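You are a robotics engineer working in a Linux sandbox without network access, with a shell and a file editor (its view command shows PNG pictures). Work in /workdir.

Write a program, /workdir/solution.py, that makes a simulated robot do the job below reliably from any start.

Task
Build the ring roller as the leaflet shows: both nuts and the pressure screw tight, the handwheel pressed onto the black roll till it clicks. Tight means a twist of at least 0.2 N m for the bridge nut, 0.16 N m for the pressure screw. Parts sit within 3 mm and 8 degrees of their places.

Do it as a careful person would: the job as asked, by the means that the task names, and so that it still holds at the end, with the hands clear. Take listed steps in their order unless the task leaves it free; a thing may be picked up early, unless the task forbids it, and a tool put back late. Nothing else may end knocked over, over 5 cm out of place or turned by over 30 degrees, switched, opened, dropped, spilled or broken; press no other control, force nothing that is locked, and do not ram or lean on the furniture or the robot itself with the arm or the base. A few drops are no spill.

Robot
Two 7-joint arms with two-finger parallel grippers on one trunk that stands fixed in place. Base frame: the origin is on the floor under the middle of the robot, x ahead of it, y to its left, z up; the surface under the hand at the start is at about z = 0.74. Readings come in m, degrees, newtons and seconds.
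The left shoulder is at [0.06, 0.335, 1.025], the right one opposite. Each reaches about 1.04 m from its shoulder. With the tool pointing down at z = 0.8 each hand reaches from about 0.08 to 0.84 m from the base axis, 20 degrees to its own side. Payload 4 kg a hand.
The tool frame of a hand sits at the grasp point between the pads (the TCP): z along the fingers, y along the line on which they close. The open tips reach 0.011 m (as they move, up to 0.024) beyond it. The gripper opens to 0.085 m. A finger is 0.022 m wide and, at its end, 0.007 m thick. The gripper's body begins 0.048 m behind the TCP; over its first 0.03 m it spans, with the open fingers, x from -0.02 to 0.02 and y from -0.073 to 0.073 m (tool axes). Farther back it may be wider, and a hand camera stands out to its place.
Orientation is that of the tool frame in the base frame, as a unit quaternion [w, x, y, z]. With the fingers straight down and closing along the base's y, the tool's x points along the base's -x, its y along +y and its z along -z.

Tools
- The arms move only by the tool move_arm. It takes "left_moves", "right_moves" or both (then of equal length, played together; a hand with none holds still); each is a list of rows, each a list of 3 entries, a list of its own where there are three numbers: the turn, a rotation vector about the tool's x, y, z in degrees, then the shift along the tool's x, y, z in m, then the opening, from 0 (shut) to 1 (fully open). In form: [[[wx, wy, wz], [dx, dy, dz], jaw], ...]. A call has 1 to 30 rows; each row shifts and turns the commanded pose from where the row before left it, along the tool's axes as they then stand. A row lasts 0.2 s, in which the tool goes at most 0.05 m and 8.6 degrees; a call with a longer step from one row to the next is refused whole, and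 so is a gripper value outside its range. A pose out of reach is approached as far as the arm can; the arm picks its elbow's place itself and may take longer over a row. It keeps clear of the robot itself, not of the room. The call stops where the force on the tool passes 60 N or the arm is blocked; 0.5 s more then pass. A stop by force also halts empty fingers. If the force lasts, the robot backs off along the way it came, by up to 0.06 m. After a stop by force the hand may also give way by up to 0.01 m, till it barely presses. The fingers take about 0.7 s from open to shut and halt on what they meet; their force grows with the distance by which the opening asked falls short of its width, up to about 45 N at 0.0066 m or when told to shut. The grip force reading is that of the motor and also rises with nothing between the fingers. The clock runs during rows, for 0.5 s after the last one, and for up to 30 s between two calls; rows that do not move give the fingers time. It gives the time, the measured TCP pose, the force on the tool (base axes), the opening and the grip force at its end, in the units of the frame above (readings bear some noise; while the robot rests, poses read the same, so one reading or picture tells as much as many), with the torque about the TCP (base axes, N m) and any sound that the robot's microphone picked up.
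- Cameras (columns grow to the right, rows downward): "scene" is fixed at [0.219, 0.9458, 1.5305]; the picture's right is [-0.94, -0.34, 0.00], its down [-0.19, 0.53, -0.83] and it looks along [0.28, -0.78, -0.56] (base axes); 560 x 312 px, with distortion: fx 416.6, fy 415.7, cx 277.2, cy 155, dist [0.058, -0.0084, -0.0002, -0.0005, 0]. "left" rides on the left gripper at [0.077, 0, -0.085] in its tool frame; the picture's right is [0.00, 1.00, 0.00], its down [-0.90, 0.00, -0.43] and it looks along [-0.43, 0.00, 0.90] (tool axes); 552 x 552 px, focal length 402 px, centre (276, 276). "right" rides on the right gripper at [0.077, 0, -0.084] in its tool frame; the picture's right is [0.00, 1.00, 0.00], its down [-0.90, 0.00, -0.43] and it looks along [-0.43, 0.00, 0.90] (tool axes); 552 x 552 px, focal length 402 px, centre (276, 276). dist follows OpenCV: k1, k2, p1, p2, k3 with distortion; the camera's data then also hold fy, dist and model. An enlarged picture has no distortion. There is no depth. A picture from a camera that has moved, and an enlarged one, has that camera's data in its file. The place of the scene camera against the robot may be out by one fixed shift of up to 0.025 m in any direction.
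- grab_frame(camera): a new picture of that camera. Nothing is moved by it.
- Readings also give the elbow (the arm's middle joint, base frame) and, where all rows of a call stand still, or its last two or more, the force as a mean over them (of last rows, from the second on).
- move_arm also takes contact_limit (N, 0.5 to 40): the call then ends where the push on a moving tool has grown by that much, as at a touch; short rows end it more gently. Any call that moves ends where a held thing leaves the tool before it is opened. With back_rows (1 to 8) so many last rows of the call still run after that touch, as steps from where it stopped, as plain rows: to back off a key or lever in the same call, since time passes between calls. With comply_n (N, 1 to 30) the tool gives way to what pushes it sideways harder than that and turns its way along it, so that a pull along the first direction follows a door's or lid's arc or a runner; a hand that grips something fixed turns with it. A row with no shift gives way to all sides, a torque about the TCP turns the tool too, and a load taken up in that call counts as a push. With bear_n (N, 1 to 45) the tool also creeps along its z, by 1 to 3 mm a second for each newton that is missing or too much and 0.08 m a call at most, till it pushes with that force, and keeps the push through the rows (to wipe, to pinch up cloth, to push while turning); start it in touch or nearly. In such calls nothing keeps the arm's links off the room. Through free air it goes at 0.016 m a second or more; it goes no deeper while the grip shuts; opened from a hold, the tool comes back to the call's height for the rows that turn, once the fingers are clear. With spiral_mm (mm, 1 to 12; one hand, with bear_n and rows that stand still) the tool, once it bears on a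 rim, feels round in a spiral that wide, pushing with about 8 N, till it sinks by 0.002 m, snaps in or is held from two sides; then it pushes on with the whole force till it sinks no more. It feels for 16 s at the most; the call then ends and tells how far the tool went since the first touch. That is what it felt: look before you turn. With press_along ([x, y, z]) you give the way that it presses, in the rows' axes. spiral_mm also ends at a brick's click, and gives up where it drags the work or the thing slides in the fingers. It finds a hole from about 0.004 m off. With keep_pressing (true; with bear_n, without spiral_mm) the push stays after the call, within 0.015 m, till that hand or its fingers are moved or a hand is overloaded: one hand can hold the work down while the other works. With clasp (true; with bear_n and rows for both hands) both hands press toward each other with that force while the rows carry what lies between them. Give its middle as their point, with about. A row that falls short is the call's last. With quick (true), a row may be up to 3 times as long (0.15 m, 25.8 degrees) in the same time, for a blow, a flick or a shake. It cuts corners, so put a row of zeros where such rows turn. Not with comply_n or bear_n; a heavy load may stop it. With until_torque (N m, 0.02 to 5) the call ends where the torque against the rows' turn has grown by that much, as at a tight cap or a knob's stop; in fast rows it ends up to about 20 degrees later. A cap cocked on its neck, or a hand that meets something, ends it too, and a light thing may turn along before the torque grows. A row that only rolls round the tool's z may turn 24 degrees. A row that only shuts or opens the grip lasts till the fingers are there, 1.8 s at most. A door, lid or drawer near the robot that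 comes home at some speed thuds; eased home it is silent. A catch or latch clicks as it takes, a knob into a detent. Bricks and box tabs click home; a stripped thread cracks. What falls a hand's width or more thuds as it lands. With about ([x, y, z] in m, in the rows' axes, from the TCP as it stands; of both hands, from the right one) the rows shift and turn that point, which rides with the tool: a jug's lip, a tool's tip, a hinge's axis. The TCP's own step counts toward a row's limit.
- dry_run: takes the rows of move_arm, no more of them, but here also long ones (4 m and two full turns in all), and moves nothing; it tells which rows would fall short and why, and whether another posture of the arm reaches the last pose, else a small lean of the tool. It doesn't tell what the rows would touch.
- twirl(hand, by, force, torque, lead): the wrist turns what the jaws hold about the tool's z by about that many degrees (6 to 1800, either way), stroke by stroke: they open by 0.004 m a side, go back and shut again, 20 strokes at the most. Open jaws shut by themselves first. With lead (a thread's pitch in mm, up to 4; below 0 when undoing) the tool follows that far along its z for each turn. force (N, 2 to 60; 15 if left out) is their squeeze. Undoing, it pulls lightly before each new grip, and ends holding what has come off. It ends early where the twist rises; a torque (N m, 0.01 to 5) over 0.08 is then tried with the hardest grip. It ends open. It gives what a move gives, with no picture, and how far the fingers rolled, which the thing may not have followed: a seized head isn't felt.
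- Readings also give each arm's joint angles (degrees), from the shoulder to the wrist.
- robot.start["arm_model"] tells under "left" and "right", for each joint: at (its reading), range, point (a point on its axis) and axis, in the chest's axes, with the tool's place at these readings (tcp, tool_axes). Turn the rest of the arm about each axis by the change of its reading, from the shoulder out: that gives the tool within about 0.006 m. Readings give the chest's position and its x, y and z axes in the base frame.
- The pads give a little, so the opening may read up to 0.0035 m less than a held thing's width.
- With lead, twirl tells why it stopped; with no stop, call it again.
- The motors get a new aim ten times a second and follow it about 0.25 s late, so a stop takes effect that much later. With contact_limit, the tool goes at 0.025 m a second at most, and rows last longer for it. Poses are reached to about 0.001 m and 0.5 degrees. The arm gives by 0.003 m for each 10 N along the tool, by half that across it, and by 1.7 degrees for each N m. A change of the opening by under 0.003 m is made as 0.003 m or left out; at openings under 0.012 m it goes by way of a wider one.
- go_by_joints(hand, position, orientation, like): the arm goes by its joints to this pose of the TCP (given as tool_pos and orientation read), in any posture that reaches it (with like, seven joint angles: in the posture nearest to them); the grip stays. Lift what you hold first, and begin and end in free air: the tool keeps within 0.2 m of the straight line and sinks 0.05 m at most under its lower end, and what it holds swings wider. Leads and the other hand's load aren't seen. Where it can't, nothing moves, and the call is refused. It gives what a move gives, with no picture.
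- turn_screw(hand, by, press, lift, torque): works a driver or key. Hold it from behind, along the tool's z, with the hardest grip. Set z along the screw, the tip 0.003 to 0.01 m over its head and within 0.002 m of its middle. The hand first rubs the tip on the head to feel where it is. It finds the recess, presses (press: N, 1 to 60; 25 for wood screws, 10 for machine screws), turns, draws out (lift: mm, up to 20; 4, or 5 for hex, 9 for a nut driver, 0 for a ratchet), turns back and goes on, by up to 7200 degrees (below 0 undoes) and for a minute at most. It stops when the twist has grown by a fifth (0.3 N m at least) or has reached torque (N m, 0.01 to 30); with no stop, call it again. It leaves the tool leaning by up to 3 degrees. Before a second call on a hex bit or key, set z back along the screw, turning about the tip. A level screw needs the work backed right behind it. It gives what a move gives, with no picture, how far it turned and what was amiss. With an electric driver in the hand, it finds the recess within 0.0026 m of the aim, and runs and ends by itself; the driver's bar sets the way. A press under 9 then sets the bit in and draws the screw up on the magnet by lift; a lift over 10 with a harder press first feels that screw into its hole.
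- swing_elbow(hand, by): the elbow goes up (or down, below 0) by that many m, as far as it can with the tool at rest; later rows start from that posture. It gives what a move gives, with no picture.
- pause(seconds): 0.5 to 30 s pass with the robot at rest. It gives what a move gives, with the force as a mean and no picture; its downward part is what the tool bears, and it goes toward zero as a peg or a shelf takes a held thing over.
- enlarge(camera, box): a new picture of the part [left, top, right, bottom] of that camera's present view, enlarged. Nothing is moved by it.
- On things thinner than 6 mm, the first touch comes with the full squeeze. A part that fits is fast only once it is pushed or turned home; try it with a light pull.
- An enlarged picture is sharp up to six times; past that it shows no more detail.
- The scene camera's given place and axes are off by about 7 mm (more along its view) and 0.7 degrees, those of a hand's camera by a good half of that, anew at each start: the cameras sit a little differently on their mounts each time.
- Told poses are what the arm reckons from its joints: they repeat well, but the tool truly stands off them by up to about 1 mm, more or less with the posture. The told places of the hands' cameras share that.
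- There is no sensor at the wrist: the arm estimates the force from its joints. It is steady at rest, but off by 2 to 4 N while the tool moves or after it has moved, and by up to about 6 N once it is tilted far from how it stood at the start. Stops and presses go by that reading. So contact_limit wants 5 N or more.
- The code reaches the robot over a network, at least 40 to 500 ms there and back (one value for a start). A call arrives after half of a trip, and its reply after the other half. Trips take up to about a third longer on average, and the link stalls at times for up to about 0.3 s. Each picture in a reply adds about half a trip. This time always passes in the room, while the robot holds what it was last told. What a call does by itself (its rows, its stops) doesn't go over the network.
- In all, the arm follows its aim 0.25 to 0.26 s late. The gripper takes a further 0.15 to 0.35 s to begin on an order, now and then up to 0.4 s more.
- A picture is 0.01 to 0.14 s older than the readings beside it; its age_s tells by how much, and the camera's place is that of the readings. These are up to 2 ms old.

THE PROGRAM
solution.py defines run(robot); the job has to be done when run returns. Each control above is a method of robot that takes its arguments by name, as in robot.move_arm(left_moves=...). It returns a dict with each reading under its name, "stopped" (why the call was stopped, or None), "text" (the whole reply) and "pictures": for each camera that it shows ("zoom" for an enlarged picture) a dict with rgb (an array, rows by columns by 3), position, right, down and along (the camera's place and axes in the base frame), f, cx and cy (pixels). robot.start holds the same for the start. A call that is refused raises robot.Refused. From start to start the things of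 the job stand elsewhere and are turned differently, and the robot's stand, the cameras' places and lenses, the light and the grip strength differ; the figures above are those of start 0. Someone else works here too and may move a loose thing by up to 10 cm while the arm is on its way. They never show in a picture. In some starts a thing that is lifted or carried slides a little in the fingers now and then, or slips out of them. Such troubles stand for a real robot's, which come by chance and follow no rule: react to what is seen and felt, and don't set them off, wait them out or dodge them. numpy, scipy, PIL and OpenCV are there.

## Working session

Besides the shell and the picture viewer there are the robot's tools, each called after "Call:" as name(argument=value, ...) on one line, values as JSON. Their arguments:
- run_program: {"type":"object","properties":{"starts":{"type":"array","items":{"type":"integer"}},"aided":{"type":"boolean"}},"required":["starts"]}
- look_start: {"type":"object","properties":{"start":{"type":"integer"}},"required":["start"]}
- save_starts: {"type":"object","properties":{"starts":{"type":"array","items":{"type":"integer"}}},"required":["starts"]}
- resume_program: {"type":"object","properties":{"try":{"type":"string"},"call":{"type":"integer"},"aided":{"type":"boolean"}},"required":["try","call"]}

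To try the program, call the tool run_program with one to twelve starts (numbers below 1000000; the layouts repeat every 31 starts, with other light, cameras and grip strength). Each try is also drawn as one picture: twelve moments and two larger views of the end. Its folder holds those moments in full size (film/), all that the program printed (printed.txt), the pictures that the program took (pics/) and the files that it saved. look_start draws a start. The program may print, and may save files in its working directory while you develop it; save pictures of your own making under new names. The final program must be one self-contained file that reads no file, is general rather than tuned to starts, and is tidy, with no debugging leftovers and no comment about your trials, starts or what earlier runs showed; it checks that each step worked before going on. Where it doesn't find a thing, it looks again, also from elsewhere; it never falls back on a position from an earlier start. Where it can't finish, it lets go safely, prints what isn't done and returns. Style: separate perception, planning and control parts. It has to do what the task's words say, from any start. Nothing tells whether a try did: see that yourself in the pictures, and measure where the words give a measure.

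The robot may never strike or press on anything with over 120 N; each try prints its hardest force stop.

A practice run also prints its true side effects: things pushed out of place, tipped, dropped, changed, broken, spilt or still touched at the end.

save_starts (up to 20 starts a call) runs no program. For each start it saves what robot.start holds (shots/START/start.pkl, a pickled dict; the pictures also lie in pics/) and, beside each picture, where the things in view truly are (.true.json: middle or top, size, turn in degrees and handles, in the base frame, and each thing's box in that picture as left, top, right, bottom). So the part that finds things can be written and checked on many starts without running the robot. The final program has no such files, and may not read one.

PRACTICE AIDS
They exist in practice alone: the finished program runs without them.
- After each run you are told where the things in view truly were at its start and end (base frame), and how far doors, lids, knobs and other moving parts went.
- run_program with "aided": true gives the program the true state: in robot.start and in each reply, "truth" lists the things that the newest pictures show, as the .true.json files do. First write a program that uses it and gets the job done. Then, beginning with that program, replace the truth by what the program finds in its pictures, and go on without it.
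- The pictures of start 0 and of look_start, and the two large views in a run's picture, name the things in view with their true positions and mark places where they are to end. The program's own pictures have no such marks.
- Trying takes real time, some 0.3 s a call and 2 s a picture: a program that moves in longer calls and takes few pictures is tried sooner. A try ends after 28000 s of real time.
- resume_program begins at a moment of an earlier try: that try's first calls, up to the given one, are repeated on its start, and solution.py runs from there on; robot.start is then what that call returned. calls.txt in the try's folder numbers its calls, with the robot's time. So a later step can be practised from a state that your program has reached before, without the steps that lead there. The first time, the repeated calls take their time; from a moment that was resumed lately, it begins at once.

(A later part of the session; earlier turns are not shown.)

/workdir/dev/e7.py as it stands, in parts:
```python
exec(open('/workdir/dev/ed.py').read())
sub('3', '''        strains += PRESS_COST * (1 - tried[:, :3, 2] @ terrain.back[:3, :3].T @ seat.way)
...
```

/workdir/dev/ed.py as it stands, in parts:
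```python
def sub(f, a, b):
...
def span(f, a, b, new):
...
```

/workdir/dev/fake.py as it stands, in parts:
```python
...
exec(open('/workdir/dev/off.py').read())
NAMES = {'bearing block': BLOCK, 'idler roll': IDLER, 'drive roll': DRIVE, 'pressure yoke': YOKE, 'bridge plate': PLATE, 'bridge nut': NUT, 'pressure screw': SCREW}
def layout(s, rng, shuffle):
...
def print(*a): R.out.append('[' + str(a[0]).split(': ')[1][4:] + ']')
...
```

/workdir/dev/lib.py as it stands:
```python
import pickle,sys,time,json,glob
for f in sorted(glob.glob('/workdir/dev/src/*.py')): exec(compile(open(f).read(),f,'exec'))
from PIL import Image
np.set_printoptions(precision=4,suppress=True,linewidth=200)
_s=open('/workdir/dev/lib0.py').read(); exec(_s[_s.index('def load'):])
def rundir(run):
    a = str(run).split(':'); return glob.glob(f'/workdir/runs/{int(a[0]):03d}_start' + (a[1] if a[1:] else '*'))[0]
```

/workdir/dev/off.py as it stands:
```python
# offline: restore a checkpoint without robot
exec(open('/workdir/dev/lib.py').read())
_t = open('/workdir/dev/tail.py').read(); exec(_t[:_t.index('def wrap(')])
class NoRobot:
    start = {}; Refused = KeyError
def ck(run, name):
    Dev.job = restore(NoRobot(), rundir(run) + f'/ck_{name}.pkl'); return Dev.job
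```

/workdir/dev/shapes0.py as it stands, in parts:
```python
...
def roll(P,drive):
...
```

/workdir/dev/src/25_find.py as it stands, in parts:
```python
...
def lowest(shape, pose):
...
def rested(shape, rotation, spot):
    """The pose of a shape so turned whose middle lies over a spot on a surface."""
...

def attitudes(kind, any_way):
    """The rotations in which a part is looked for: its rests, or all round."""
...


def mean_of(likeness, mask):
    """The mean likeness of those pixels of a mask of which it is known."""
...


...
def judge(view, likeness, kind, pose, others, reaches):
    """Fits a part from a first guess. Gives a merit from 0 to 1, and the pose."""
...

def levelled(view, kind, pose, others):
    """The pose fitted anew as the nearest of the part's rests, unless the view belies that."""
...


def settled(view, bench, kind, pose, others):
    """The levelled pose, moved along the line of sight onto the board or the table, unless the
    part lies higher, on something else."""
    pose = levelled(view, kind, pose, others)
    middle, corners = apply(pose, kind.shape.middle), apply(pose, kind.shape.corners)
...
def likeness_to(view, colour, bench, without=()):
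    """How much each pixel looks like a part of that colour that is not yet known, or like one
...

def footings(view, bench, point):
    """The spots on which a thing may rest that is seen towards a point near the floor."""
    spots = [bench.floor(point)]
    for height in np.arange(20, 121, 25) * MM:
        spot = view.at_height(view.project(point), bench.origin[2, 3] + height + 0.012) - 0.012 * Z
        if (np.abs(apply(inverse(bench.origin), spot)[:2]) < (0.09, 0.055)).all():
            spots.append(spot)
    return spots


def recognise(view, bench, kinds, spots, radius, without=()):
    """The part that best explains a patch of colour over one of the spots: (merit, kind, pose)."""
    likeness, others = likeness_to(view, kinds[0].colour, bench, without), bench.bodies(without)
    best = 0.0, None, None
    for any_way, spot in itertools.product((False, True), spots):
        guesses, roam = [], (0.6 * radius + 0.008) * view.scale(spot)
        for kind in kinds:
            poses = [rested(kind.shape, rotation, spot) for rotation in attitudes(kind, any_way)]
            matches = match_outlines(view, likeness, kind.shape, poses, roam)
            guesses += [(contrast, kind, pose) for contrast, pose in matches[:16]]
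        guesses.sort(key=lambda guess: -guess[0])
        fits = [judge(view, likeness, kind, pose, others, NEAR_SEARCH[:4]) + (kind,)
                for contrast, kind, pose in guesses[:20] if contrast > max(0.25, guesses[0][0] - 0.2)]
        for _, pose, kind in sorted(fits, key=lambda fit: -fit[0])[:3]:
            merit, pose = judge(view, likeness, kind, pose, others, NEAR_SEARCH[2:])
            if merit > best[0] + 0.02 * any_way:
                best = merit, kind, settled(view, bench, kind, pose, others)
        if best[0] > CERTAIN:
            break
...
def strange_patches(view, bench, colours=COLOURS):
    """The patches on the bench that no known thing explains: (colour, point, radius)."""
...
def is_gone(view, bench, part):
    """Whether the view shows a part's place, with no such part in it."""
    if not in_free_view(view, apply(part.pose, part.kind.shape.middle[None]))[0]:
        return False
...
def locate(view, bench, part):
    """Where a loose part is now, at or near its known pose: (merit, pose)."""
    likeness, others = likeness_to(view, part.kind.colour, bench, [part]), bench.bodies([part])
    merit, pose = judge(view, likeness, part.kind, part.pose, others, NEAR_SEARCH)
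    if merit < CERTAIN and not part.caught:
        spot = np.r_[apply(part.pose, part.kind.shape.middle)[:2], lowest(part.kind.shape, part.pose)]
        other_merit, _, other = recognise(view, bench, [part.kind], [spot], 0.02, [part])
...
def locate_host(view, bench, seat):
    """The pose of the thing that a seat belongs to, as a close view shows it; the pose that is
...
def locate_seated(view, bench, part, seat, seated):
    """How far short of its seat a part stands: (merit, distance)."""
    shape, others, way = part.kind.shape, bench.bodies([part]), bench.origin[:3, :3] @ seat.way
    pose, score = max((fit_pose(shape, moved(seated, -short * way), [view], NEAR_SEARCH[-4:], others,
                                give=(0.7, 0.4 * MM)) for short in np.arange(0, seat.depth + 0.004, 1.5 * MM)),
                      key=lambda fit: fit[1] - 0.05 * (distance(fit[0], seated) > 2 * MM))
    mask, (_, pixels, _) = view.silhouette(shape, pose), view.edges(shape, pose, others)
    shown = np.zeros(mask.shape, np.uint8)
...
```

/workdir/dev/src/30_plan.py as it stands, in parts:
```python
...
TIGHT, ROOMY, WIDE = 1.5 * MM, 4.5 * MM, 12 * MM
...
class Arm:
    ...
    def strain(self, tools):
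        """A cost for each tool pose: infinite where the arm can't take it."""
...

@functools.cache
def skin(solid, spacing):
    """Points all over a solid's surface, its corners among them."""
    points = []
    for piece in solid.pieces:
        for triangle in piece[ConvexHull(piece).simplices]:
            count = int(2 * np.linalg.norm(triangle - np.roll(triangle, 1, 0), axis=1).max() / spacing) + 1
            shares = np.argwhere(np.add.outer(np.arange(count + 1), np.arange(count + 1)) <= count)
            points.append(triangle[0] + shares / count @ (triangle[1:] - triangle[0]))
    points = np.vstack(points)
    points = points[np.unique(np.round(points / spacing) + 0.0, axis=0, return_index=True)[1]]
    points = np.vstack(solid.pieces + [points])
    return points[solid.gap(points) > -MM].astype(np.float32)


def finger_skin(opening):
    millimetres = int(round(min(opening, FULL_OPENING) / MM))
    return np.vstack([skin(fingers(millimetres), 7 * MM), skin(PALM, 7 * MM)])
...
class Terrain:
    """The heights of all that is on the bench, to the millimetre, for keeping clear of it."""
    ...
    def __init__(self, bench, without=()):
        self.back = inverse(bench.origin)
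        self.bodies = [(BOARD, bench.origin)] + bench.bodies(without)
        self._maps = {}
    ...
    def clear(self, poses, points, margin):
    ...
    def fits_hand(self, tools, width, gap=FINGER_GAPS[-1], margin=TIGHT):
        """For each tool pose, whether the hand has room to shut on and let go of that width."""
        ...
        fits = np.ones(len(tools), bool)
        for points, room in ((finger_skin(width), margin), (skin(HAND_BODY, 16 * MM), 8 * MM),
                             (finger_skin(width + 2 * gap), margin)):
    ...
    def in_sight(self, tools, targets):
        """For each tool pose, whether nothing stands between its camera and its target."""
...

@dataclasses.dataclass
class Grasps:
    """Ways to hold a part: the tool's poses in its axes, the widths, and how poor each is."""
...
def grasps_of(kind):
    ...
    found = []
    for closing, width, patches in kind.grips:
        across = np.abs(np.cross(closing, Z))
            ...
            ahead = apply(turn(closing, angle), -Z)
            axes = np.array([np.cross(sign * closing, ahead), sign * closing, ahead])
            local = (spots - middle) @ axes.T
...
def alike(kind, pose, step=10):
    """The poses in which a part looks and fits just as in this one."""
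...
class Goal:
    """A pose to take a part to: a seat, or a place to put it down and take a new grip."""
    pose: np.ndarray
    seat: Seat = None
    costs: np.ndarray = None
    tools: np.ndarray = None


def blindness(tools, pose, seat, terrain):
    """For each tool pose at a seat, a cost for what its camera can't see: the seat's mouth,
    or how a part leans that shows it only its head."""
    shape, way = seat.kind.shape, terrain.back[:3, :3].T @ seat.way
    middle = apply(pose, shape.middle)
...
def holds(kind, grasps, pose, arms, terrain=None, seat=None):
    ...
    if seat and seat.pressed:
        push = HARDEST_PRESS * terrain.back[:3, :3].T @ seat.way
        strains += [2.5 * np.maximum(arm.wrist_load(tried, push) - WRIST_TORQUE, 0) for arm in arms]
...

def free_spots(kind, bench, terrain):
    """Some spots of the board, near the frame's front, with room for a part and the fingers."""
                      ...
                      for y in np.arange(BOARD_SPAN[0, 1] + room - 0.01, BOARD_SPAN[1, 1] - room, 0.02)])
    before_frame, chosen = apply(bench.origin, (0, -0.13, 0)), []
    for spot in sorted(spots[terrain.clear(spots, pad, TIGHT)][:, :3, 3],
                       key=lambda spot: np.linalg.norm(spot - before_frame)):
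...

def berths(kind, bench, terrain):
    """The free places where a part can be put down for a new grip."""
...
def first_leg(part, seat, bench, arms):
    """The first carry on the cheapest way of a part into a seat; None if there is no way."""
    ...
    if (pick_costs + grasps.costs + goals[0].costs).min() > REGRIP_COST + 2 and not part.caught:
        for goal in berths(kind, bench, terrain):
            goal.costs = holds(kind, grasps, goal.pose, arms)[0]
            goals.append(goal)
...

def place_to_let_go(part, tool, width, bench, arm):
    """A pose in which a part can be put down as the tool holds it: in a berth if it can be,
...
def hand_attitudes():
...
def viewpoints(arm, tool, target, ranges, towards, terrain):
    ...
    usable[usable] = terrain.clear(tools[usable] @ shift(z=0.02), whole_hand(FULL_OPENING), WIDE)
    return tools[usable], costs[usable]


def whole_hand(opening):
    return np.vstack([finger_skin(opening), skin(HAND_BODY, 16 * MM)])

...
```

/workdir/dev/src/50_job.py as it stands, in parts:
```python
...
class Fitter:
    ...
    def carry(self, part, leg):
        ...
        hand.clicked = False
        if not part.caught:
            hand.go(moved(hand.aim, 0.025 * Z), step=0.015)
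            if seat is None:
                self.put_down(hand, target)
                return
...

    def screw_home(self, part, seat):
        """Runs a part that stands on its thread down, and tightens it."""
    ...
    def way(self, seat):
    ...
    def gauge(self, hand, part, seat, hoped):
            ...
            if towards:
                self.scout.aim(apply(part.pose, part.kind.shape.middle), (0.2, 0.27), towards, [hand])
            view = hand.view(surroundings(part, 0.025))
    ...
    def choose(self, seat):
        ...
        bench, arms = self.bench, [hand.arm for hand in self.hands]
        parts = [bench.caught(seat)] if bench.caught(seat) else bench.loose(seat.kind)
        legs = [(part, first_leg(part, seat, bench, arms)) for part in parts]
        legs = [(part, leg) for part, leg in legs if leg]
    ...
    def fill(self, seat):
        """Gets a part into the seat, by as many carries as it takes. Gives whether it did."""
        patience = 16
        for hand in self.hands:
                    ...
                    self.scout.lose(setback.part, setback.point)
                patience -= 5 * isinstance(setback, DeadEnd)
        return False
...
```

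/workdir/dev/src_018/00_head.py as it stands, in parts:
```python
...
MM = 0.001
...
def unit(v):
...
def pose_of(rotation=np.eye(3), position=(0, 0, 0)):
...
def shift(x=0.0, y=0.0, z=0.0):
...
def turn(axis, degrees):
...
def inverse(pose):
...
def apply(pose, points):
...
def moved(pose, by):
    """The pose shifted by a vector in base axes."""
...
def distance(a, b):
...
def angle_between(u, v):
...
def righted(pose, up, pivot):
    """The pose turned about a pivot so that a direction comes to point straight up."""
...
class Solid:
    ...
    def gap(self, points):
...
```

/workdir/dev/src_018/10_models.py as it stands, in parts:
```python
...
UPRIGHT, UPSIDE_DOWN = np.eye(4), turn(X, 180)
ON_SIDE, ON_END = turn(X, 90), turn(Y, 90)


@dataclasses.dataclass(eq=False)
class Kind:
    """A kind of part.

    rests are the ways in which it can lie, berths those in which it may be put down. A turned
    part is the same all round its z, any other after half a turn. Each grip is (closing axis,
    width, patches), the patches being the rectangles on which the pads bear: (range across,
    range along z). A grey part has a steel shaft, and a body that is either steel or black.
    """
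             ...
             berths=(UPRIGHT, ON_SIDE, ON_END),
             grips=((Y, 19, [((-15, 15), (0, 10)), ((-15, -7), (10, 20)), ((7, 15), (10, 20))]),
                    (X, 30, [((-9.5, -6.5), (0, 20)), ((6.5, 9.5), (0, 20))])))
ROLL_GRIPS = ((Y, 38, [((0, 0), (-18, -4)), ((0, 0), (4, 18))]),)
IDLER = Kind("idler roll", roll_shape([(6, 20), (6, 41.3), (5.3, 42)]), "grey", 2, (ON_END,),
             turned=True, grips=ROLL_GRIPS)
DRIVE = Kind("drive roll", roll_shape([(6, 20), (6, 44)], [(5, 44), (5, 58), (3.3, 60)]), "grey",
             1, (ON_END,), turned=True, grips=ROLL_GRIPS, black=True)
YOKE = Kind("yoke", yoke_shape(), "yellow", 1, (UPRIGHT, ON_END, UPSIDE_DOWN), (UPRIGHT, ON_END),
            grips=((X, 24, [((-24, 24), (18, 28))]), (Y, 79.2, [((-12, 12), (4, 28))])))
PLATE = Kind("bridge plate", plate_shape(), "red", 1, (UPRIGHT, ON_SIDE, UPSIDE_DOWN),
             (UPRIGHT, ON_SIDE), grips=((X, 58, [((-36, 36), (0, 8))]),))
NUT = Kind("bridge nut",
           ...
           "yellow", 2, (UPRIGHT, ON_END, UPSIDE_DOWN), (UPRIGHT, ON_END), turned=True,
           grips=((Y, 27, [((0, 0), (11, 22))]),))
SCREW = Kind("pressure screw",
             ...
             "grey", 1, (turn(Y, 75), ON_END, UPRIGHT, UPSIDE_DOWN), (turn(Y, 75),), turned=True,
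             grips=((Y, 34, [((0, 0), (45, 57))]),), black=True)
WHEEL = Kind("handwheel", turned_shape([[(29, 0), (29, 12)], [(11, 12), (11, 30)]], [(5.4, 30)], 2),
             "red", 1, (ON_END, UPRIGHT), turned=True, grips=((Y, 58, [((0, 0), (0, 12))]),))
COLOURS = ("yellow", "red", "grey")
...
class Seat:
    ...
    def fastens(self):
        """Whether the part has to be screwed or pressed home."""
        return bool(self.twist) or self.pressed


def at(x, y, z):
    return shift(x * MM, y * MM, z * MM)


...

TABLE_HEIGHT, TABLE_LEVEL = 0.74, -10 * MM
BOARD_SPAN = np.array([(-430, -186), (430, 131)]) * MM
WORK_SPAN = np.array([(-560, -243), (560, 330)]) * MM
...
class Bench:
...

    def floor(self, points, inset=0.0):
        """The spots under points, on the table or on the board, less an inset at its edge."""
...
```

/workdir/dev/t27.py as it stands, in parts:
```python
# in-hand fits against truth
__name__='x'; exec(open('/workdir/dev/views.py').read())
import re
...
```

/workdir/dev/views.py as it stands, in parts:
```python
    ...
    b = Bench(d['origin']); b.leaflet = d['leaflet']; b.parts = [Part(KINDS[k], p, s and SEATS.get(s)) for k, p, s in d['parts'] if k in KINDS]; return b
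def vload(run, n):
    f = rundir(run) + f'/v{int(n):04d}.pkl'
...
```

```bash
cd /workdir && cp -r dev/src dev/src_019 && cat dev/ed.py && cat > /tmp/e.py <<'EOF'
exec(open('/workdir/dev/ed.py').read())
# even sampling of skins
span('3', '@functools.cache\ndef skin', 'def finger_skin', '''@functools.cache
def skin(solid, spacing):
    """Points all over a solid's surface, its corners among them."""
    points = []
    for piece in solid.pieces:
        for triangle in piece[ConvexHull(piece).simplices]:
            count = int(4 * np.linalg.norm(triangle - np.roll(triangle, 1, 0), axis=1).max() / spacing) + 1
            shares = np.argwhere(np.add.outer(np.arange(count + 1), np.arange(count + 1)) <= count)
            points.append(triangle[0] + shares / count @ (triangle[1:] - triangle[0]))
    cells = np.vstack(points) / spacing
    cells = cells[np.argsort(np.linalg.norm(cells - np.round(cells), axis=1))]
    points = spacing * cells[np.unique(np.round(cells) + 0.0, axis=0, return_index=True)[1]]
    points = np.vstack(solid.pieces + [points])
    return points[solid.gap(points) > -MM].astype(np.float32)


''')
EOF
python3 - <<'EOF'
exec(open('/workdir/dev/lib.py').read())
for s,sp in ((HAND_BODY,16),(fingers(30),7),(PALM,7)):
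    a=skin(s,sp*MM); d=cdist(skin(s,3*MM),a).min(1); print(len(a),d.max(),np.percentile(d,95))
EOF
python3 /tmp/e.py; python3 - <<'EOF'
exec(open('/workdir/dev/lib.py').read())
for s,sp in ((HAND_BODY,16),(HAND_BODY,14),(HAND_BODY,13),(fingers(30),7),(PALM,7)):
    t=time.time(); a=skin(s,sp*MM); t=time.time()-t; d=cdist(skin(s,3*MM),a).min(1); print(len(a),d.max(),np.percentile(d,95),t)
EOF
grep -n "def finger_skin" -B3 -A3 dev/src/30_plan.py; sed -n '/^class Solid/,/^class Shape/p' dev/src/00_head.py
```

```text
def sub(f, a, b):
    f = '/workdir/dev/' + (f if f.endswith('.py') else {'0':'src/00_head','1':'src/10_models','2':'src/20_see','25':'src/25_find','3':'src/30_plan','4':'src/40_hand','5':'src/50_job'}[f] + '.py')
    s = open(f).read(); assert s.count(a) == 1, (f, a[:60], s.count(a)); open(f, 'w').write(s.replace(a, b))
def span(f, a, b, new):
    "replaces from the start of a up to (not including) b; b None = end"
    f = '/workdir/dev/' + (f if f.endswith('.py') else {'0':'src/00_head','1':'src/10_models','2':'src/20_see','25':'src/25_find','3':'src/30_plan','4':'src/40_hand','5':'src/50_job'}[f] + '.py')
    s = open(f).read(); assert s.count(a) == 1, (f, a[:60], s.count(a)); i = s.index(a); j = len(s) if b is None else s.index(b, i + 1)
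    open(f, 'w').write(s[:i] + new + s[j:])
466 0.019819729752007676 0.011989182395209063
1000 0.007275210845581084 0.004885384129524618
296 0.007061636356370962 0.004814525982614475
479 0.017575669634773246 0.009571250733211403 0.05264997482299805
579 0.012164419586786926 0.00820988256901785 0.05451369285583496
632 0.012561675780406314 0.007968606321902464 0.08130884170532227
1002 0.006186446485368349 0.0042545993291408105 0.12409710884094238
296 0.005798201005392334 0.004245364265561798 0.016370296478271484
135-    return points[solid.gap(points) > -MM].astype(np.float32)
136-
137-
138:def finger_skin(opening):
139-    millimetres = int(round(min(opening, FULL_OPENING) / MM))
140-    return np.vstack([skin(fingers(millimetres), 7 * MM), skin(PALM, 7 * MM)])
141-
class Solid:
    """A union of convex pieces, each given by its corners."""

    def __init__(self, pieces):
        self.pieces = [np.asarray(piece, float) for piece in pieces]
        self.faces = [self._faces(piece) for piece in self.pieces]
        self.planes = np.vstack(self.faces)
        self.first = np.cumsum([0] + [len(faces) for faces in self.faces[:-1]])
        self.cuts = np.cumsum([len(piece) for piece in self.pieces[:-1]], dtype=int)
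        corners = np.vstack(self.pieces)
        self.corners = corners[ConvexHull(corners).vertices]
        self.middle = (corners.min(0) + corners.max(0)) / 2
        self.radius = float(np.linalg.norm(corners - self.middle, axis=1).max())

    @staticmethod
    def _faces(piece):
        planes = ConvexHull(piece).equations
        _, keep = np.unique(np.round(planes, 5) + 0.0, axis=0, return_index=True)
        return planes[keep]

    def gap(self, points):
        """A lower bound of each point's distance from the solid; negative inside."""
        heights = self.planes[:, :3] @ points.T + self.planes[:, 3:]
        return np.maximum.reduceat(heights, self.first).min(0)

    def hides(self, points, eye, slack=0.12 * MM):
        """Which of the points the solid hides from the eye."""
        start = self.planes[:, :3] @ points.T + (self.planes[:, 3:] + slack)
        end = (self.planes[:, :3] @ eye + self.planes[:, 3] + slack)[:, None]
        crossing = start / np.where(np.abs(start - end) < 1e-12, 1e-12, start - end)
        enter = np.where(start > 0, np.where(end > 0, 2.0, crossing), 0.0)
        leave = np.where((start <= 0) & (end > 0), crossing, 1.0)
        return (np.maximum.reduceat(enter, self.first)
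                < np.minimum.reduceat(leave, self.first)).any(0)


def box(x, y, z):
    return np.array(list(itertools.product(x, y, z)), float)


def prism(outline_xz, y):
    return np.array([(x, side, z) for x, z in outline_xz for side in y], float)


def circle(radius, z, count, at=(0, 0)):
    angles = (np.arange(count) + 0.5) * 2 * np.pi / count
    return np.c_[at[0] + radius * np.cos(angles), at[1] + radius * np.sin(angles),
                 np.full(count, float(z))]


def mirrored(pieces, *axes):
    """The pieces together with their mirror images across each of the given axes."""
    for axis in axes:
        pieces = pieces + [piece * (1 - 2 * np.eye(3)[axis]) for piece in pieces]
    return pieces


class Shape(Solid):
```

```bash
cd /workdir && cat > /tmp/e.py <<'EOF'
exec(open('/workdir/dev/ed.py').read())
sub('3', "(skin(HAND_BODY, 16 * MM), 8 * MM)", "(skin(HAND_BODY, 14 * MM), 8 * MM)")
sub('3', "skin(HAND_BODY, 16 * MM)])", "skin(HAND_BODY, 14 * MM)])")
# grips with a frame of their own
sub('1', '''ON_SIDE, ON_END = turn(X, 90), turn(Y, 90)
''', '''ON_SIDE, ON_END = turn(X, 90), turn(Y, 90)
ACROSS_X, ACROSS_Y = turn(Z, 90), np.eye(4)


def at(x, y, z):
    return shift(x * MM, y * MM, z * MM)


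def across_z(height):
    return at(0, 0, height) @ ON_SIDE
''')
sub('1', '''        return bool(self.twist) or self.pressed


def at(x, y, z):
    return shift(x * MM, y * MM, z * MM)
''', '''        return bool(self.twist) or self.pressed
''')
span('1', "    part is the same all round its z", '    """\n    name', '''    part is the same all round its z, any other after half a turn. Each grip is (axes, width,
    patches): the fingers close along the y of those axes, and bear on the patches, which are
    rectangles (x range, z range). A grey part has a steel shaft, and a steel or black body.
''')
span('1', "             grips=((Y, 19,", "IDLER =", '''             grips=((ACROSS_Y, 19, [((-15, 15), (0, 10)), ((-15, -7), (10, 20)), ((7, 15), (10, 20))]),
                    (ACROSS_X, 30, [((-9.5, -6.5), (0, 20)), ((6.5, 9.5), (0, 20))]),
                    (across_z(10), 20, [((-15, -8), (-9, 9)), ((8, 15), (-9, 9))])))
ROLL_GRIPS = ((ACROSS_Y, 38, [((0, 0), (-18, -4)), ((0, 0), (4, 18))]),
              (across_z(0), 40, [((-6, 6), (16, 17))]))
''')
sub('1', "grips=((X, 24, [((-24, 24), (18, 28))]), (Y, 79.2, [((-12, 12), (4, 28))])))", """grips=((ACROSS_X, 24, [((-24, 24), (18, 28))]),
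                   (ACROSS_Y, 79.2, [((-12, 12), (4, 28))])))""")
sub('1', "grips=((X, 58,", "grips=((ACROSS_X, 58,")
sub('1', "grips=((Y, 27, [((0, 0), (11, 22))]),))", "grips=((ACROSS_Y, 27, [((0, 0), (11, 22))]), (across_z(11), 22, [((-4, 4), (-3, 3))])))")
sub('1', "grips=((Y, 34, [((0, 0), (45, 57))]),), black=True)", """grips=((ACROSS_Y, 34, [((0, 0), (45, 57))]), (across_z(51), 12, [((-6, 6), (15, 16))])),
             black=True)""")
sub('1', "turned=True, grips=((Y, 58, [((0, 0), (0, 12))]),))", "turned=True,\n             grips=((ACROSS_Y, 58, [((0, 0), (0, 12))]),))")
span('3', "    for closing, width, patches in kind.grips:", "            axes = np.array([np.cross(sign", '''    for place, width, patches in kind.grips:
        spots = apply(place, MM * np.vstack([box(np.arange(x0, x1 + 0.1), [0], np.arange(z0, z1 + 0.1))
                                             for (x0, x1), (z0, z1) in patches]))
        closing, middle, inset = place[:3, 1], spots.mean(0), (2.5 if kind.turned else 1.0) * MM
        angles = [0] if kind.turned and closing[2] > 0.5 else range(0, 360, 10)
        for angle, sign in itertools.product(angles, (1, -1)):
            ahead = apply(turn(closing, angle), -place[:3, 2])
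''')
# the frame's base is a floor too
span('1', "    def floor(self", None, '''    def strays(self, kind):
        """The loose parts of a kind that lie on the frame, where they are in the way."""
        return [part for part in self.loose(kind)
                if (np.abs(apply(inverse(self.origin), part.middle)[:2]) < BASE_SPAN[1]).all()]

    def floor(self, points, inset=0.0):
        """The spots under points: on the table, the board or the frame's base, less an inset."""
        local = apply(inverse(self.origin), points)
        local[..., 2] = TABLE_LEVEL
        for (low, high), level in ((BOARD_SPAN, 0), (BASE_SPAN, BASE_LEVEL)):
            inside = ((local[..., :2] > low + inset) & (local[..., :2] < high - inset)).all(-1)
            local[..., 2] = np.where(inside, level, local[..., 2])
        return apply(self.origin, local)
''')
sub('1', '''    seat: Seat = None
    caught: bool = False
''', '''    seat: Seat = None
    caught: bool = False

    @property
    def middle(self):
        return apply(self.pose, self.kind.shape.middle)
''')
sub('1', '''TABLE_HEIGHT, TABLE_LEVEL = 0.74, -10 * MM
''', '''TABLE_HEIGHT, TABLE_LEVEL, BASE_LEVEL = 0.74, -10 * MM, 10 * MM
BASE_SPAN = np.array([(-95, -58), (95, 58)]) * MM
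''')
sub('25', "apply(part.pose, part.kind.shape.middle[None])", "part.middle[None]")
sub('25', "np.r_[apply(part.pose, part.kind.shape.middle)[:2],", "np.r_[part.middle[:2],")
sub('5', "self.scout.aim(apply(part.pose, part.kind.shape.middle), ", "self.scout.aim(part.middle, ")
# levelling
span('25', "def levelled(", "def settled(", '''def clearance(kind, pose, others):
    """How near a part comes to the other bodies; below zero if it reaches into one."""
    points = apply(pose, skin(kind.shape, 7 * MM))
    return min(solid.gap(apply(inverse(place), points)).min() for solid, place in others)


def levelled(view, bench, kind, pose, others):
    """The pose fitted anew as the nearest of the part's rests, unless the view belies that.
    It has to do so clearly if there is nothing for the part to lean on."""
    up = max((variant[:3, :3] @ rest[2, :3] for rest in kind.rests
              for variant in alike(kind, pose, 180)), key=lambda up: up[2])
    if angle_between(up, Z) > 16:
        return pose
    level, score = fit_pose(kind.shape, righted(pose, up, apply(pose, kind.shape.middle)), [view],
                            NEAR_SEARCH[-6:], others, give=((0.1, 0.1, 5), 5 * MM))
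    propped = (np.ptp(bench.floor(apply(pose, kind.shape.corners))[:, 2]) > 4 * MM
               or clearance(kind, pose, others) < 4 * MM)
    loss = edge_score(kind.shape, pose, [view], others) - score
    return level if loss < (0.05 if propped else 0.15) else pose


''')
sub('25', "pose = levelled(view, kind, pose, others)", "pose = levelled(view, bench, kind, pose, others)")
sub('25', '''moved along the line of sight onto the board or the table, unless the
    part lies higher, on something else."""''', '''moved along the line of sight onto the floor, unless the part lies
    higher, on something else."""''')
span('25', "def footings(", "        guesses, roam = [],", '''def footings(view, bench, point):
    """The spots on which a thing may rest that is seen towards a point near the floor."""
    spots = []
    for height in np.array([10, 28, 48, 70, 95, 120]) * MM:
        spot = view.at_height(view.project(point), bench.origin[2, 3] + height + 0.012) - 0.012 * Z
        if (np.abs(apply(inverse(bench.origin), spot)[:2]) < BASE_SPAN[1]).all():
            spots.append(spot)
    return [bench.floor(point)] + [spot for spot in spots if spot[2] > bench.floor(point)[2] + 3 * MM]


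def behind_frame(view, bench, height):
    """The mask of where the frame hides what lies at a height."""
    pixels = np.dstack(np.meshgrid(*(np.arange(1, count, 3) for count in view.size)))
    back = inverse(bench.origin)
    hidden = view.silhouette(FRAME.shape, bench.origin)[1::3, 1::3]
    if hidden.any():
        hidden[hidden] = FRAME.shape.hides(apply(back, view.at_height(pixels[hidden], height)),
                                           apply(back, view.eye))
    return cv2.resize(hidden.astype(np.uint8), view.size) > 0


def recognise(view, bench, kinds, spots, radius, without=()):
    """The part that best explains a patch of colour over one of the spots: (merit, kind, pose)."""
    shown, others = likeness_to(view, kinds[0].colour, bench, without), bench.bodies(without)
    best = 0.0, None, None
    for any_way, spot in itertools.product((False, True), spots):
        likeness = np.where(behind_frame(view, bench, spot[2] + 0.014) & (shown < 1), np.nan, shown)
''')
sub('25', '''            merit, pose = judge(view, likeness, kind, pose, others, NEAR_SEARCH[2:])
''', '''            merit, pose = judge(view, likeness, kind, pose, others, NEAR_SEARCH[2:])
            if clearance(kind, pose, [(FRAME.shape, bench.origin)]) < -5 * MM:
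                merit *= 0.7
''')
sub('25', '''    likeness, others = likeness_to(view, part.kind.colour, bench, [part]), bench.bodies([part])
    merit, pose = judge(''', '''    likeness, others = likeness_to(view, part.kind.colour, bench, [part]), bench.bodies([part])
    likeness[behind_frame(view, bench, part.middle[2]) & (likeness < 1)] = np.nan
    merit, pose = judge(''')
# axial play of the rolls
span('25', "    pose, score = max((fit_pose(shape, moved(seated, -short * way)", "    mask, (_, pixels, _)", '''    guesses = [moved(seated, -short * way) for short in np.arange(0, seat.depth + 0.004, 1.5 * MM)]
    guesses += [seated @ shift(z=play) for play in (-MM, MM) if part.kind in (IDLER, DRIVE)]
    pose, score = max((fit_pose(shape, guess, [view], NEAR_SEARCH[-4:], others, give=(0.7, 0.4 * MM))
                       for guess in guesses),
                      key=lambda fit: fit[1] - 0.05 * (distance(fit[0], seated) > 2 * MM))
''')
# viewpoints with a free line of sight
sub('3', '''    return tools[usable], costs[usable]
''', '''    tools, costs = tools[usable], costs[usable]
    for spot in target + circle(0.015, 0, 6):
        costs += 0.6 * ~terrain.in_sight(tools, spot)
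    return tools, costs
''')
sub('5', "        parts = [bench.caught(seat)] if bench.caught(seat) else bench.loose(seat.kind)\n", "        parts = [bench.caught(seat)] if bench.caught(seat) else (\n            bench.strays(seat.kind) or bench.loose(seat.kind))\n")
EOF
python3 /tmp/e.py && cat > dev/t30.py <<'EOF'
# dead ends for parts that lie against things or in the frame: t30.py run:start mode n
exec(open('/workdir/dev/off.py').read())
rng=np.random.default_rng(1); run,mode,N=sys.argv[1],sys.argv[2],int(sys.argv[3])
cases={'in':[('back_right_block','front left block'),('right_idler','back middle block'),('bridge_plate','back nut')],
       'by':[('back_right_block','front left block'),('front_right_block','left idler'),('drive_roll','yoke'),('yoke','bridge plate'),('bridge_plate','back nut'),('front_nut','pressure screw'),('pressure_screw','handwheel')]}[mode]
for c,sn in cases:
    J=ck(run,c); b=J.bench; seat=SEATS[sn]; k=seat.kind; p=b.loose(k)[0]; arms=[h.arm for h in J.hands]; bad=[]; t=time.time()
    for i in range(N):
        while 1:
            rest=k.rests[rng.integers(len(k.rests))] if k is not SCREW else k.rests[0]
            xy=(rng.uniform(-90,90),rng.uniform(-55,55)) if mode=='in' else (rng.uniform(-200,400),rng.uniform(-150,120))
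            spot=b.floor(apply(b.origin,np.r_[xy,0]*MM)); p.pose=rested(k.shape,turn(Z,rng.uniform(0,360))@rest,spot)
            g=clearance(k,moved(p.pose,2*MM*Z*(mode=='in')),b.bodies([p]))
            if 0<g<(1.5*MM if mode=='by' else 1) and (mode=='in')==bool(b.strays(k)): break
        leg=first_leg(p,seat,b,arms)
        if not leg: L=inverse(b.origin)@p.pose; bad.append(f'{np.round(xy).astype(int)}z{np.round(L[:3,2],1)}')
    print(sn,len(bad),'/',N,f'{(time.time()-t)/N:.1f}s',' '.join(' '.join(bad).split())[:600],flush=True)
EOF
(python3 dev/t30.py 19:44 in 30 > /tmp/a.txt 2>&1 &); python3 dev/t30.py 19:44 by 20; cat /tmp/a.txt
```

```text
front left block 4 / 20 0.8s [205 4]z[-0. -0. -1.] [-135 48]z[-0. -0. -1.] [260 108]z[ 0. 1. -0.] [341 2]z[-1. -0.1 0. ]
left idler 0 / 20 0.7s 
yoke 4 / 20 0.5s [ 256 -130]z[-0. -0. -1.] [255 72]z[-0.8 -0.6 0. ] [ 62 101]z[-0. -0. -1.] [268 110]z[-0. -0. -1.]
bridge plate 4 / 20 0.3s [131 -51]z[-0. -0. -1.] [219 -43]z[-0. -0. -1.] [134 -70]z[-0. -0. -1.] [133 67]z[-0. -0. -1.]
back nut 4 / 20 1.6s [185 45]z[-0. -0. -1.] [220 105]z[-0. -0. -1.] [91 79]z[-0. -0. -1.] [158 -75]z[-0. -0. -1.]
pressure screw 0 / 20 1.5s 
handwheel 9 / 20 0.7s [ 5 82]z[ 1. 0.2 -0. ] [314 2]z[0. 0. 1.] [371 -8]z[0. 0. 1.] [310 54]z[0. 0. 1.] [132 -71]z[0. 0. 1.] [ 309 -110]z[0. 0. 1.] [-123 82]z[0. 0. 1.] [380 -7]z[0. 0. 1.] [314 70]z[0. 0. 1.]
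front left block 13 / 30 0.8s [-34 -8]z[ 0.9 0.5 -0. ] [-3 53]z[0. 0. 1.] [40 5]z[-0.2 1. -0. ] [-83 3]z[-0. -0. -1.] [-41 -54]z[-0. -0. -1.] [ 16 -52]z[0. 0. 1.] [-24 -6]z[-0.7 0.7 0. ] [31 8]z[-0. -0. -1.] [10 0]z[-0.9 0.5 0. ] [-1 2]z[-0. -0. -1.] [74 2]z[-0. -0. -1.] [-59 -2]z[-0.7 0.7 0. ] [-72 -3]z[-0.6 -0.8 0. ]
back middle block 7 / 30 0.9s [-11 -9]z[-0.3 -1. 0. ] [10 -8]z[ 0.5 0.9 -0. ] [-3 -3]z[ 0.7 0.7 -0. ] [17 8]z[ 1. -0.1 -0. ] [82 17]z[-0. -0. -1.] [5 7]z[-0. -0. -1.] [-6 54]z[-0. -0. -1.]
back nut 18 / 30 1.5s [-13 -53]z[-1. -0.1 0. ] [-21 -52]z[-0. -0. -1.] [17 54]z[-0. -0. -1.] [-6 50]z[-0. -0. -1.] [-10 -8]z[-0. -0. -1.] [10 7]z[0. 0. 1.] [ 0 -5]z[0. 0. 1.] [ 4 10]z[-0. -0. -1.] [ -8 -54]z[ 0.1 -1. 0. ] [-60 52]z[-0. -0. -1.] [-50 50]z[-0. -0. -1.] [-12 53]z[-0.8 0.6 0. ] [ 6 -4]z[0. 0. 1.] [-58 -51]z[-0. -0. -1.] [0 3]z[-0.1 1. -0. ] [-18 -5]z[-0. -0. -1.] [-13 -1]z[-0. -0. -1.] [87 -9]z[-0. -0. -1.]
```

```bash
cd /workdir && cat > /tmp/e.py <<'EOF'
exec(open('/workdir/dev/ed.py').read())
span('3', "def berths(", "@dataclasses.dataclass\nclass Leg", '''def berths(part, bench, terrain):
    """The free places where a part can be put down for a new grip."""
    kind, cradles = part.kind, []
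    if kind is WHEEL:
        cradles = [at(370, -105, 29) @ TO_BACK]
    elif kind in (IDLER, DRIVE):
        cradles = [at(x, 58, 24) @ way for x in CRADLES for way in (TO_FRONT, TO_BACK)]
    poses = [bench.origin @ place for place in cradles
             if terrain.clear(bench.origin @ place, [(0, 0, 0.005)], TIGHT)[0]]
    rests = kind.berths + (UPSIDE_DOWN,) * bool(part.pose[2, 2] < -0.7)
    poses += [rested(kind.shape, pose_of(bench.origin[:3, :3]) @ rotation, spot)
              for spot in free_spots(kind, bench, terrain) for rotation in headings(kind, rests, 45)]
    return [Goal(pose) for pose in poses]


''')
sub('3', "        for goal in berths(kind, bench, terrain):\n            goal.costs =", "        for goal in berths(part, bench, terrain):\n            goal.costs =")
sub('3', "    for goal in berths(kind, bench, terrain):\n", "    for goal in berths(part, bench, terrain):\n")
span('25', "def attitudes(", "def mean_of", '''def headings(kind, rests, step):
    """The rests, turned about the vertical in steps for as far as that makes a difference."""
    for rest in rests:
        span = 360 if abs(rest[2, 2]) < 0.999 else 1 if kind.turned else 180
        for yaw in range(0, span, step):
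            yield turn(Z, yaw) @ rest


def attitudes(kind, any_way):
    """The rotations in which a part is looked for: its rests, or all round."""
    if not any_way:
        return headings(kind, kind.rests, 12)
    return headings(kind, [turn(Y, tilt) @ turn(Z, spin) for tilt in range(20, 180, 23)
                           for spin in range(0, 1 if kind.turned else 180, 30)], 20)


''')
sub('1', '''2, (ON_END,),
             turned=True, grips=ROLL_GRIPS)''', '''2, (ON_END,),
             berths=(), turned=True, grips=ROLL_GRIPS)''')
sub('1', "1, (ON_END,), turned=True, grips=ROLL_GRIPS, black=True)", "1, (ON_END,), berths=(), turned=True, grips=ROLL_GRIPS, black=True)")
EOF
python3 /tmp/e.py && cat > dev/t29.py <<'EOF'
__name__='x'; exec(open('/workdir/dev/off.py').read()); _v=open('/workdir/dev/views.py').read(); exec(_v[_v.index('def vload'):])
v=vload('19:43',112); b=v.bench; v0=vload('19:43',111)
J=ck('19:43','front_left_block'); arms=[h.arm for h in J.hands]
for colour,point,radius in strange_patches(v0,b,['yellow']):
    t=time.time(); m,k,p=recognise(v,b,[BLOCK,NUT,YOKE],footings(v,b,point),radius); print(round(m,2),k.name,local(p),apply(p,k.shape.middle),time.time()-t)
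    P=Part(k,p); b.parts.append(P); leg=first_leg(P,SEATS['front right block'],b,arms); print(leg and (leg.cost,leg.width,local(leg.tool)))
J=ck('19:41','front_nut'); b=J.bench; arms=[h.arm for h in J.hands]; P=b.loose(SCREW)[0]
leg=first_leg(P,SEATS['pressure screw'],b,arms); print(leg and (leg.cost,leg.width,local(leg.tool),local(leg.goal.pose)))
for n in (223,227,231):
    v=vload('19:35',n); b=v.bench; P=b.loose(NUT)[0]; m,p=locate(v,b,P); print(m,p[:3,2])
for n in (217,219,221,223):
    v=vload('19:73',n); b=v.bench; seat=SEATS['drive roll']; p=[p for p in b.parts if p.kind is DRIVE][0]
    print(locate_seated(v,b,p,seat,locate_host(v,b,seat)@inverse(b.origin)@p.pose))
EOF
(python3 dev/t30.py 19:44 by 20 > /tmp/a.txt 2>&1 &); python3 dev/t29.py;  python3 dev/t30.py 19:44 in 30; cat /tmp/a.txt
```

```text
0.68 bearing block [19.06 -7.77 23.3 ] z[1.   0.07 0.  ] x[-0.07  1.    0.  ] [ 0.61 -0.02  0.77] 17.714864492416382
None
(np.float64(19.632962089779443), np.float64(0.012), '[234.65 -70.68  47.48] z[ 0.01 -0.26 -0.97] x[-1.   -0.02 -0.  ]', '[297.53 -38.02   4.32] z[-0.97  0.    0.26] x[-0.26 -0.   -0.97]')
0.7420819915377654 [-0. -0.  1.]
0.7380817649568855 [-0. -0.  1.]
0.7438231482930566 [-0. -0.  1.]
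(0.6992341298733225, -1.3398382707195908e-05)
(0.6531987348214028, 6.838264570952035e-05)
(0.7235297115014551, 0.00012055148742962209)
(0.6749302009921658, -4.529514968565241e-05)
front left block 11 / 30 0.9s [-34 -8]z[ 0.9 0.5 -0. ] [-3 53]z[0. 0. 1.] [40 5]z[-0.2 1. -0. ] [-41 -54]z[-0. -0. -1.] [ 16 -52]z[0. 0. 1.] [-24 -6]z[-0.7 0.7 0. ] [31 8]z[-0. -0. -1.] [10 0]z[-0.9 0.5 0. ] [-1 2]z[-0. -0. -1.] [-59 -2]z[-0.7 0.7 0. ] [-72 -3]z[-0.6 -0.8 0. ]
back middle block 6 / 30 1.0s [-11 -9]z[-0.3 -1. 0. ] [10 -8]z[ 0.5 0.9 -0. ] [-3 -3]z[ 0.7 0.7 -0. ] [17 8]z[ 1. -0.1 -0. ] [82 17]z[-0. -0. -1.] [5 7]z[-0. -0. -1.]
back nut 15 / 30 1.7s [-13 -53]z[-1. -0.1 0. ] [-21 -52]z[-0. -0. -1.] [-6 50]z[-0. -0. -1.] [-10 -8]z[-0. -0. -1.] [10 7]z[0. 0. 1.] [ 0 -5]z[0. 0. 1.] [ 4 10]z[-0. -0. -1.] [ -8 -54]z[ 0.1 -1. 0. ] [-60 52]z[-0. -0. -1.] [-50 50]z[-0. -0. -1.] [-12 53]z[-0.8 0.6 0. ] [ 6 -4]z[0. 0. 1.] [0 3]z[-0.1 1. -0. ] [-18 -5]z[-0. -0. -1.] [-13 -1]z[-0. -0. -1.]
front left block 4 / 20 0.9s [205 4]z[-0. -0. -1.] [-135 48]z[-0. -0. -1.] [260 108]z[ 0. 1. -0.] [341 2]z[-1. -0.1 0. ]
left idler 0 / 20 0.7s 
yoke 1 / 20 0.6s [255 72]z[-0.8 -0.6 0. ]
bridge plate 2 / 20 0.3s [219 -43]z[-0. -0. -1.] [134 -70]z[-0. -0. -1.]
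back nut 0 / 20 1.8s 
pressure screw 0 / 20 1.7s 
```

```bash
cd /workdir && cat > /tmp/e.py <<'EOF'
exec(open('/workdir/dev/ed.py').read())
span('3', "def free_spots(", "    before_frame, chosen", '''def roomy(kind, terrain, spots):
    """Which spots, in the frame's axes, have room on the board for a part and the fingers."""
    room = kind.shape.radius + 0.025
    pad = np.vstack([circle(radius, 3 * MM, 40) for radius in np.arange(0, room, 0.008)])
    inland = ((spots[:, :2] > BOARD_SPAN[0] + room - 0.011) & (spots[:, :2] < BOARD_SPAN[1] - room)).all(1)
    return inland & terrain.clear([terrain.origin @ shift(x, y) for x, y, _ in spots], pad, TIGHT)


def free_spots(kind, bench, terrain):
    """Some roomy spots of the board, near the frame's front."""
    front = BOARD_SPAN[0, 1] + kind.shape.radius + 0.015
    spots = box(np.arange(-0.36, 0.37, 0.03), np.arange(front, BOARD_SPAN[1, 1], 0.02), [0])
''')
sub('3', "sorted(spots[terrain.clear(spots, pad, TIGHT)][:, :3, 3],", "sorted(apply(bench.origin, spots[roomy(kind, terrain, spots)]),")
sub('3', "        self.back = inverse(bench.origin)\n", "        self.origin, self.back = bench.origin, inverse(bench.origin)\n")
sub('3', "seat.kind.shape, terrain.back[:3, :3].T @ seat.way", "seat.kind.shape, terrain.origin[:3, :3] @ seat.way")
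sub('3', "HARDEST_PRESS * terrain.back[:3, :3].T @ seat.way", "HARDEST_PRESS * terrain.origin[:3, :3] @ seat.way")
sub('3', "def place_to_let_go(", '''def best_push(part, bench, arms):
    """How shut fingers can push a part that is hemmed in to a roomy spot:
    (arm, first tool pose, last tool pose). None if they can't."""
    shape, terrain, crowded = part.kind.shape, Terrain(bench, [part]), Terrain(bench)
    foot = np.r_[part.middle[:2], lowest(shape, part.pose) + 5 * MM]
    core = shape.middle + 0.75 * (skin(shape, 7 * MM) - shape.middle)
    lengths, best = np.arange(0.01, 0.18, 0.008), (np.inf, None)
    for heading in range(0, 360, 30):
        way = (bench.origin @ turn(Z, heading))[:3, 0]
        slides = np.array([shift(*length * way) for length in lengths])
        passable = np.logical_and.accumulate(terrain.clear(slides @ moved(part.pose, 3 * MM * Z), core, TIGHT))
        ends = passable & roomy(part.kind, terrain, apply(terrain.back, foot + np.outer(lengths, way)))
        for behind in shape.radius + np.arange(-0.01, 0.03, 0.008) if ends.any() else ():
            tools = shift(*(foot - behind * way)) @ hand_attitudes() @ shift(z=-tip_reach(0))
            tools = tools[crowded.fits_hand(tools, 0, gap=0)]
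            for slide in slides[:ends.argmax() + 1]:
                tools = tools[terrain.fits_hand(slide @ tools, 0, gap=0)]
            for (index, arm), tool in itertools.product(enumerate(arms), tools):
                cost = (arm.strain(np.array([tool, slide @ tool, moved(tool, 0.1 * Z)])).max()
                        + 5 * tool[2, 2] + 60 * (behind + lengths[ends.argmax()]))
                if cost < best[0]:
                    best = cost, (index, tool, slide @ tool)
    return best[1]


def place_to_let_go(''')
sub('5', "    def screw_home(", '''    def push_free(self, part):
        """Pushes a part out of a spot where the fingers can't get round it, if they can do that."""
        push = best_push(part, self.bench, [hand.arm for hand in self.hands])
        if push:
            hand, start, end = self.hands[push[0]], *push[1:]
            self.mover.travel(hand, moved(start, 0.03 * Z), opening=0.0)
            hand.go(start, end, step=0.004, contact_limit=8)
            hand.go(moved(hand.aim, 0.03 * Z + 4 * MM * unit((start - end)[:3, 3])), step=0.01)

    def screw_home(''')
sub('5', '''                if not part.caught:
                    self.scout.lose(part, part.pose[:3, 3])
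''', '''                if not part.caught:
                    self.push_free(part)
                    self.scout.lose(part, part.pose[:3, 3])
''')
sub('5', "patience = 16", "patience = 20")
sub('5', "patience -= 5 * isinstance", "patience -= 4 * isinstance")
sub('t30.py', "        if not leg: L=", "        if not leg: push=best_push(p,b,arms); pushes.append(push and (round(distance(*push[1:])*1000),round(angle_between(push[1][:3,2],-Z))))\n        if not leg and not push: L=")
sub('t30.py', "bad=[];", "bad=[]; pushes=[];")
sub('t30.py', "[:600],", "[:600],[q for q in pushes if q],")
EOF
python3 /tmp/e.py; (python3 dev/t30.py 19:44 by 20 > /tmp/a.txt 2>&1 &);  python3 dev/t30.py 19:44 in 30; sleep 20; cat /tmp/a.txt; cat dev/t24.py
```

```text
front left block 9 / 30 1.0s [-34 -8]z[ 0.9 0.5 -0. ] [-3 53]z[0. 0. 1.] [40 5]z[-0.2 1. -0. ] [-24 -6]z[-0.7 0.7 0. ] [31 8]z[-0. -0. -1.] [10 0]z[-0.9 0.5 0. ] [-1 2]z[-0. -0. -1.] [-59 -2]z[-0.7 0.7 0. ] [-72 -3]z[-0.6 -0.8 0. ] [(106, 18), (162, 36)]
back middle block 6 / 30 1.0s [-11 -9]z[-0.3 -1. 0. ] [10 -8]z[ 0.5 0.9 -0. ] [-3 -3]z[ 0.7 0.7 -0. ] [17 8]z[ 1. -0.1 -0. ] [82 17]z[-0. -0. -1.] [5 7]z[-0. -0. -1.] []
back nut 15 / 30 1.7s [-13 -53]z[-1. -0.1 0. ] [-21 -52]z[-0. -0. -1.] [-6 50]z[-0. -0. -1.] [-10 -8]z[-0. -0. -1.] [10 7]z[0. 0. 1.] [ 0 -5]z[0. 0. 1.] [ 4 10]z[-0. -0. -1.] [ -8 -54]z[ 0.1 -1. 0. ] [-60 52]z[-0. -0. -1.] [-50 50]z[-0. -0. -1.] [-12 53]z[-0.8 0.6 0. ] [ 6 -4]z[0. 0. 1.] [0 3]z[-0.1 1. -0. ] [-18 -5]z[-0. -0. -1.] [-13 -1]z[-0. -0. -1.] []
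front left block 3 / 20 1.0s [-135 48]z[-0. -0. -1.] [260 108]z[ 0. 1. -0.] [341 2]z[-1. -0.1 0. ] [(66, 0)]
left idler 0 / 20 0.7s  []
yoke 1 / 20 0.7s [255 72]z[-0.8 -0.6 0. ] []
bridge plate 2 / 20 0.4s [219 -43]z[-0. -0. -1.] [134 -70]z[-0. -0. -1.] []
back nut 0 / 20 1.9s  []
pressure screw 0 / 20 1.6s  []
# regression of recognise on stored survey close-ups: t24.py part nparts [colour]
__name__='x'; exec(open('/workdir/dev/views.py').read())
np.set_printoptions(precision=1)
D=pickle.load(open('/workdir/dev/recs.pkl','rb')); seen=set(); k0,kn=map(int,sys.argv[1:3]); cols=sys.argv[3:] or COLOURS
D=[d for d in D if int(d['run'][:2])>=16 and d['kind'] in KINDS and KINDS[d['kind']].colour in cols and (d['run'],d['n']) not in seen and not seen.add((d['run'],d['n']))]
for d in D[k0::kn]:
    v=vload(d['run'],d['n']); b=v.bench; col=KINDS[d['kind']].colour
    if v.d['load'] or v.f<450: continue
    level=b.origin[2,3]+.012; mid=v.at_height(v.size/2,level)
    b.parts=[p for p in b.parts if p.seat or np.linalg.norm(apply(p.pose,p.kind.shape.middle)-apply(b.origin,d['p']/1000))>.035 or p.kind.colour!=col]
    P=strange_patches(v,b,[col])
    if not P: print(d['run'],d['n'],d['kind'],d['merit'],'nopatch'); continue
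    _,point,radius=min(P,key=lambda p:np.linalg.norm(p[1]-mid)); t=time.time()
    m,k,pose=recognise(v,b,[k for k in LOOSE_KINDS if k.colour==col],footings(v,b,point),radius)
    if k is None: print(d['run'],d['n'],d['kind'],d['merit'],'none'); continue
    T=v.d['truth']; T=[t for t in (T['things'] if isinstance(T,dict) else T) if 'centre' in t]; c=apply(pose,k.shape.middle); tr=min(T,key=lambda t:np.linalg.norm(c-t['centre']))
    e=(c-tr['centre'])*1000; ok=tr['name'].split()[-1]==k.name.split()[-1] and tr['name'][0]==k.name[0] or k is YOKE and 'yoke' in tr['name']
    print(d['run'],d['n'],d['kind'],d['merit'],'->',k.name,f'{m:.2f}','OK' if ok and np.linalg.norm(e)<6 else 'BAD',tr['name'],e,f'tilt {angle_between(pose[:3,2],Z):.0f}/{tr.get("tilt")} {time.time()-t:.1f}s',flush=True)
```

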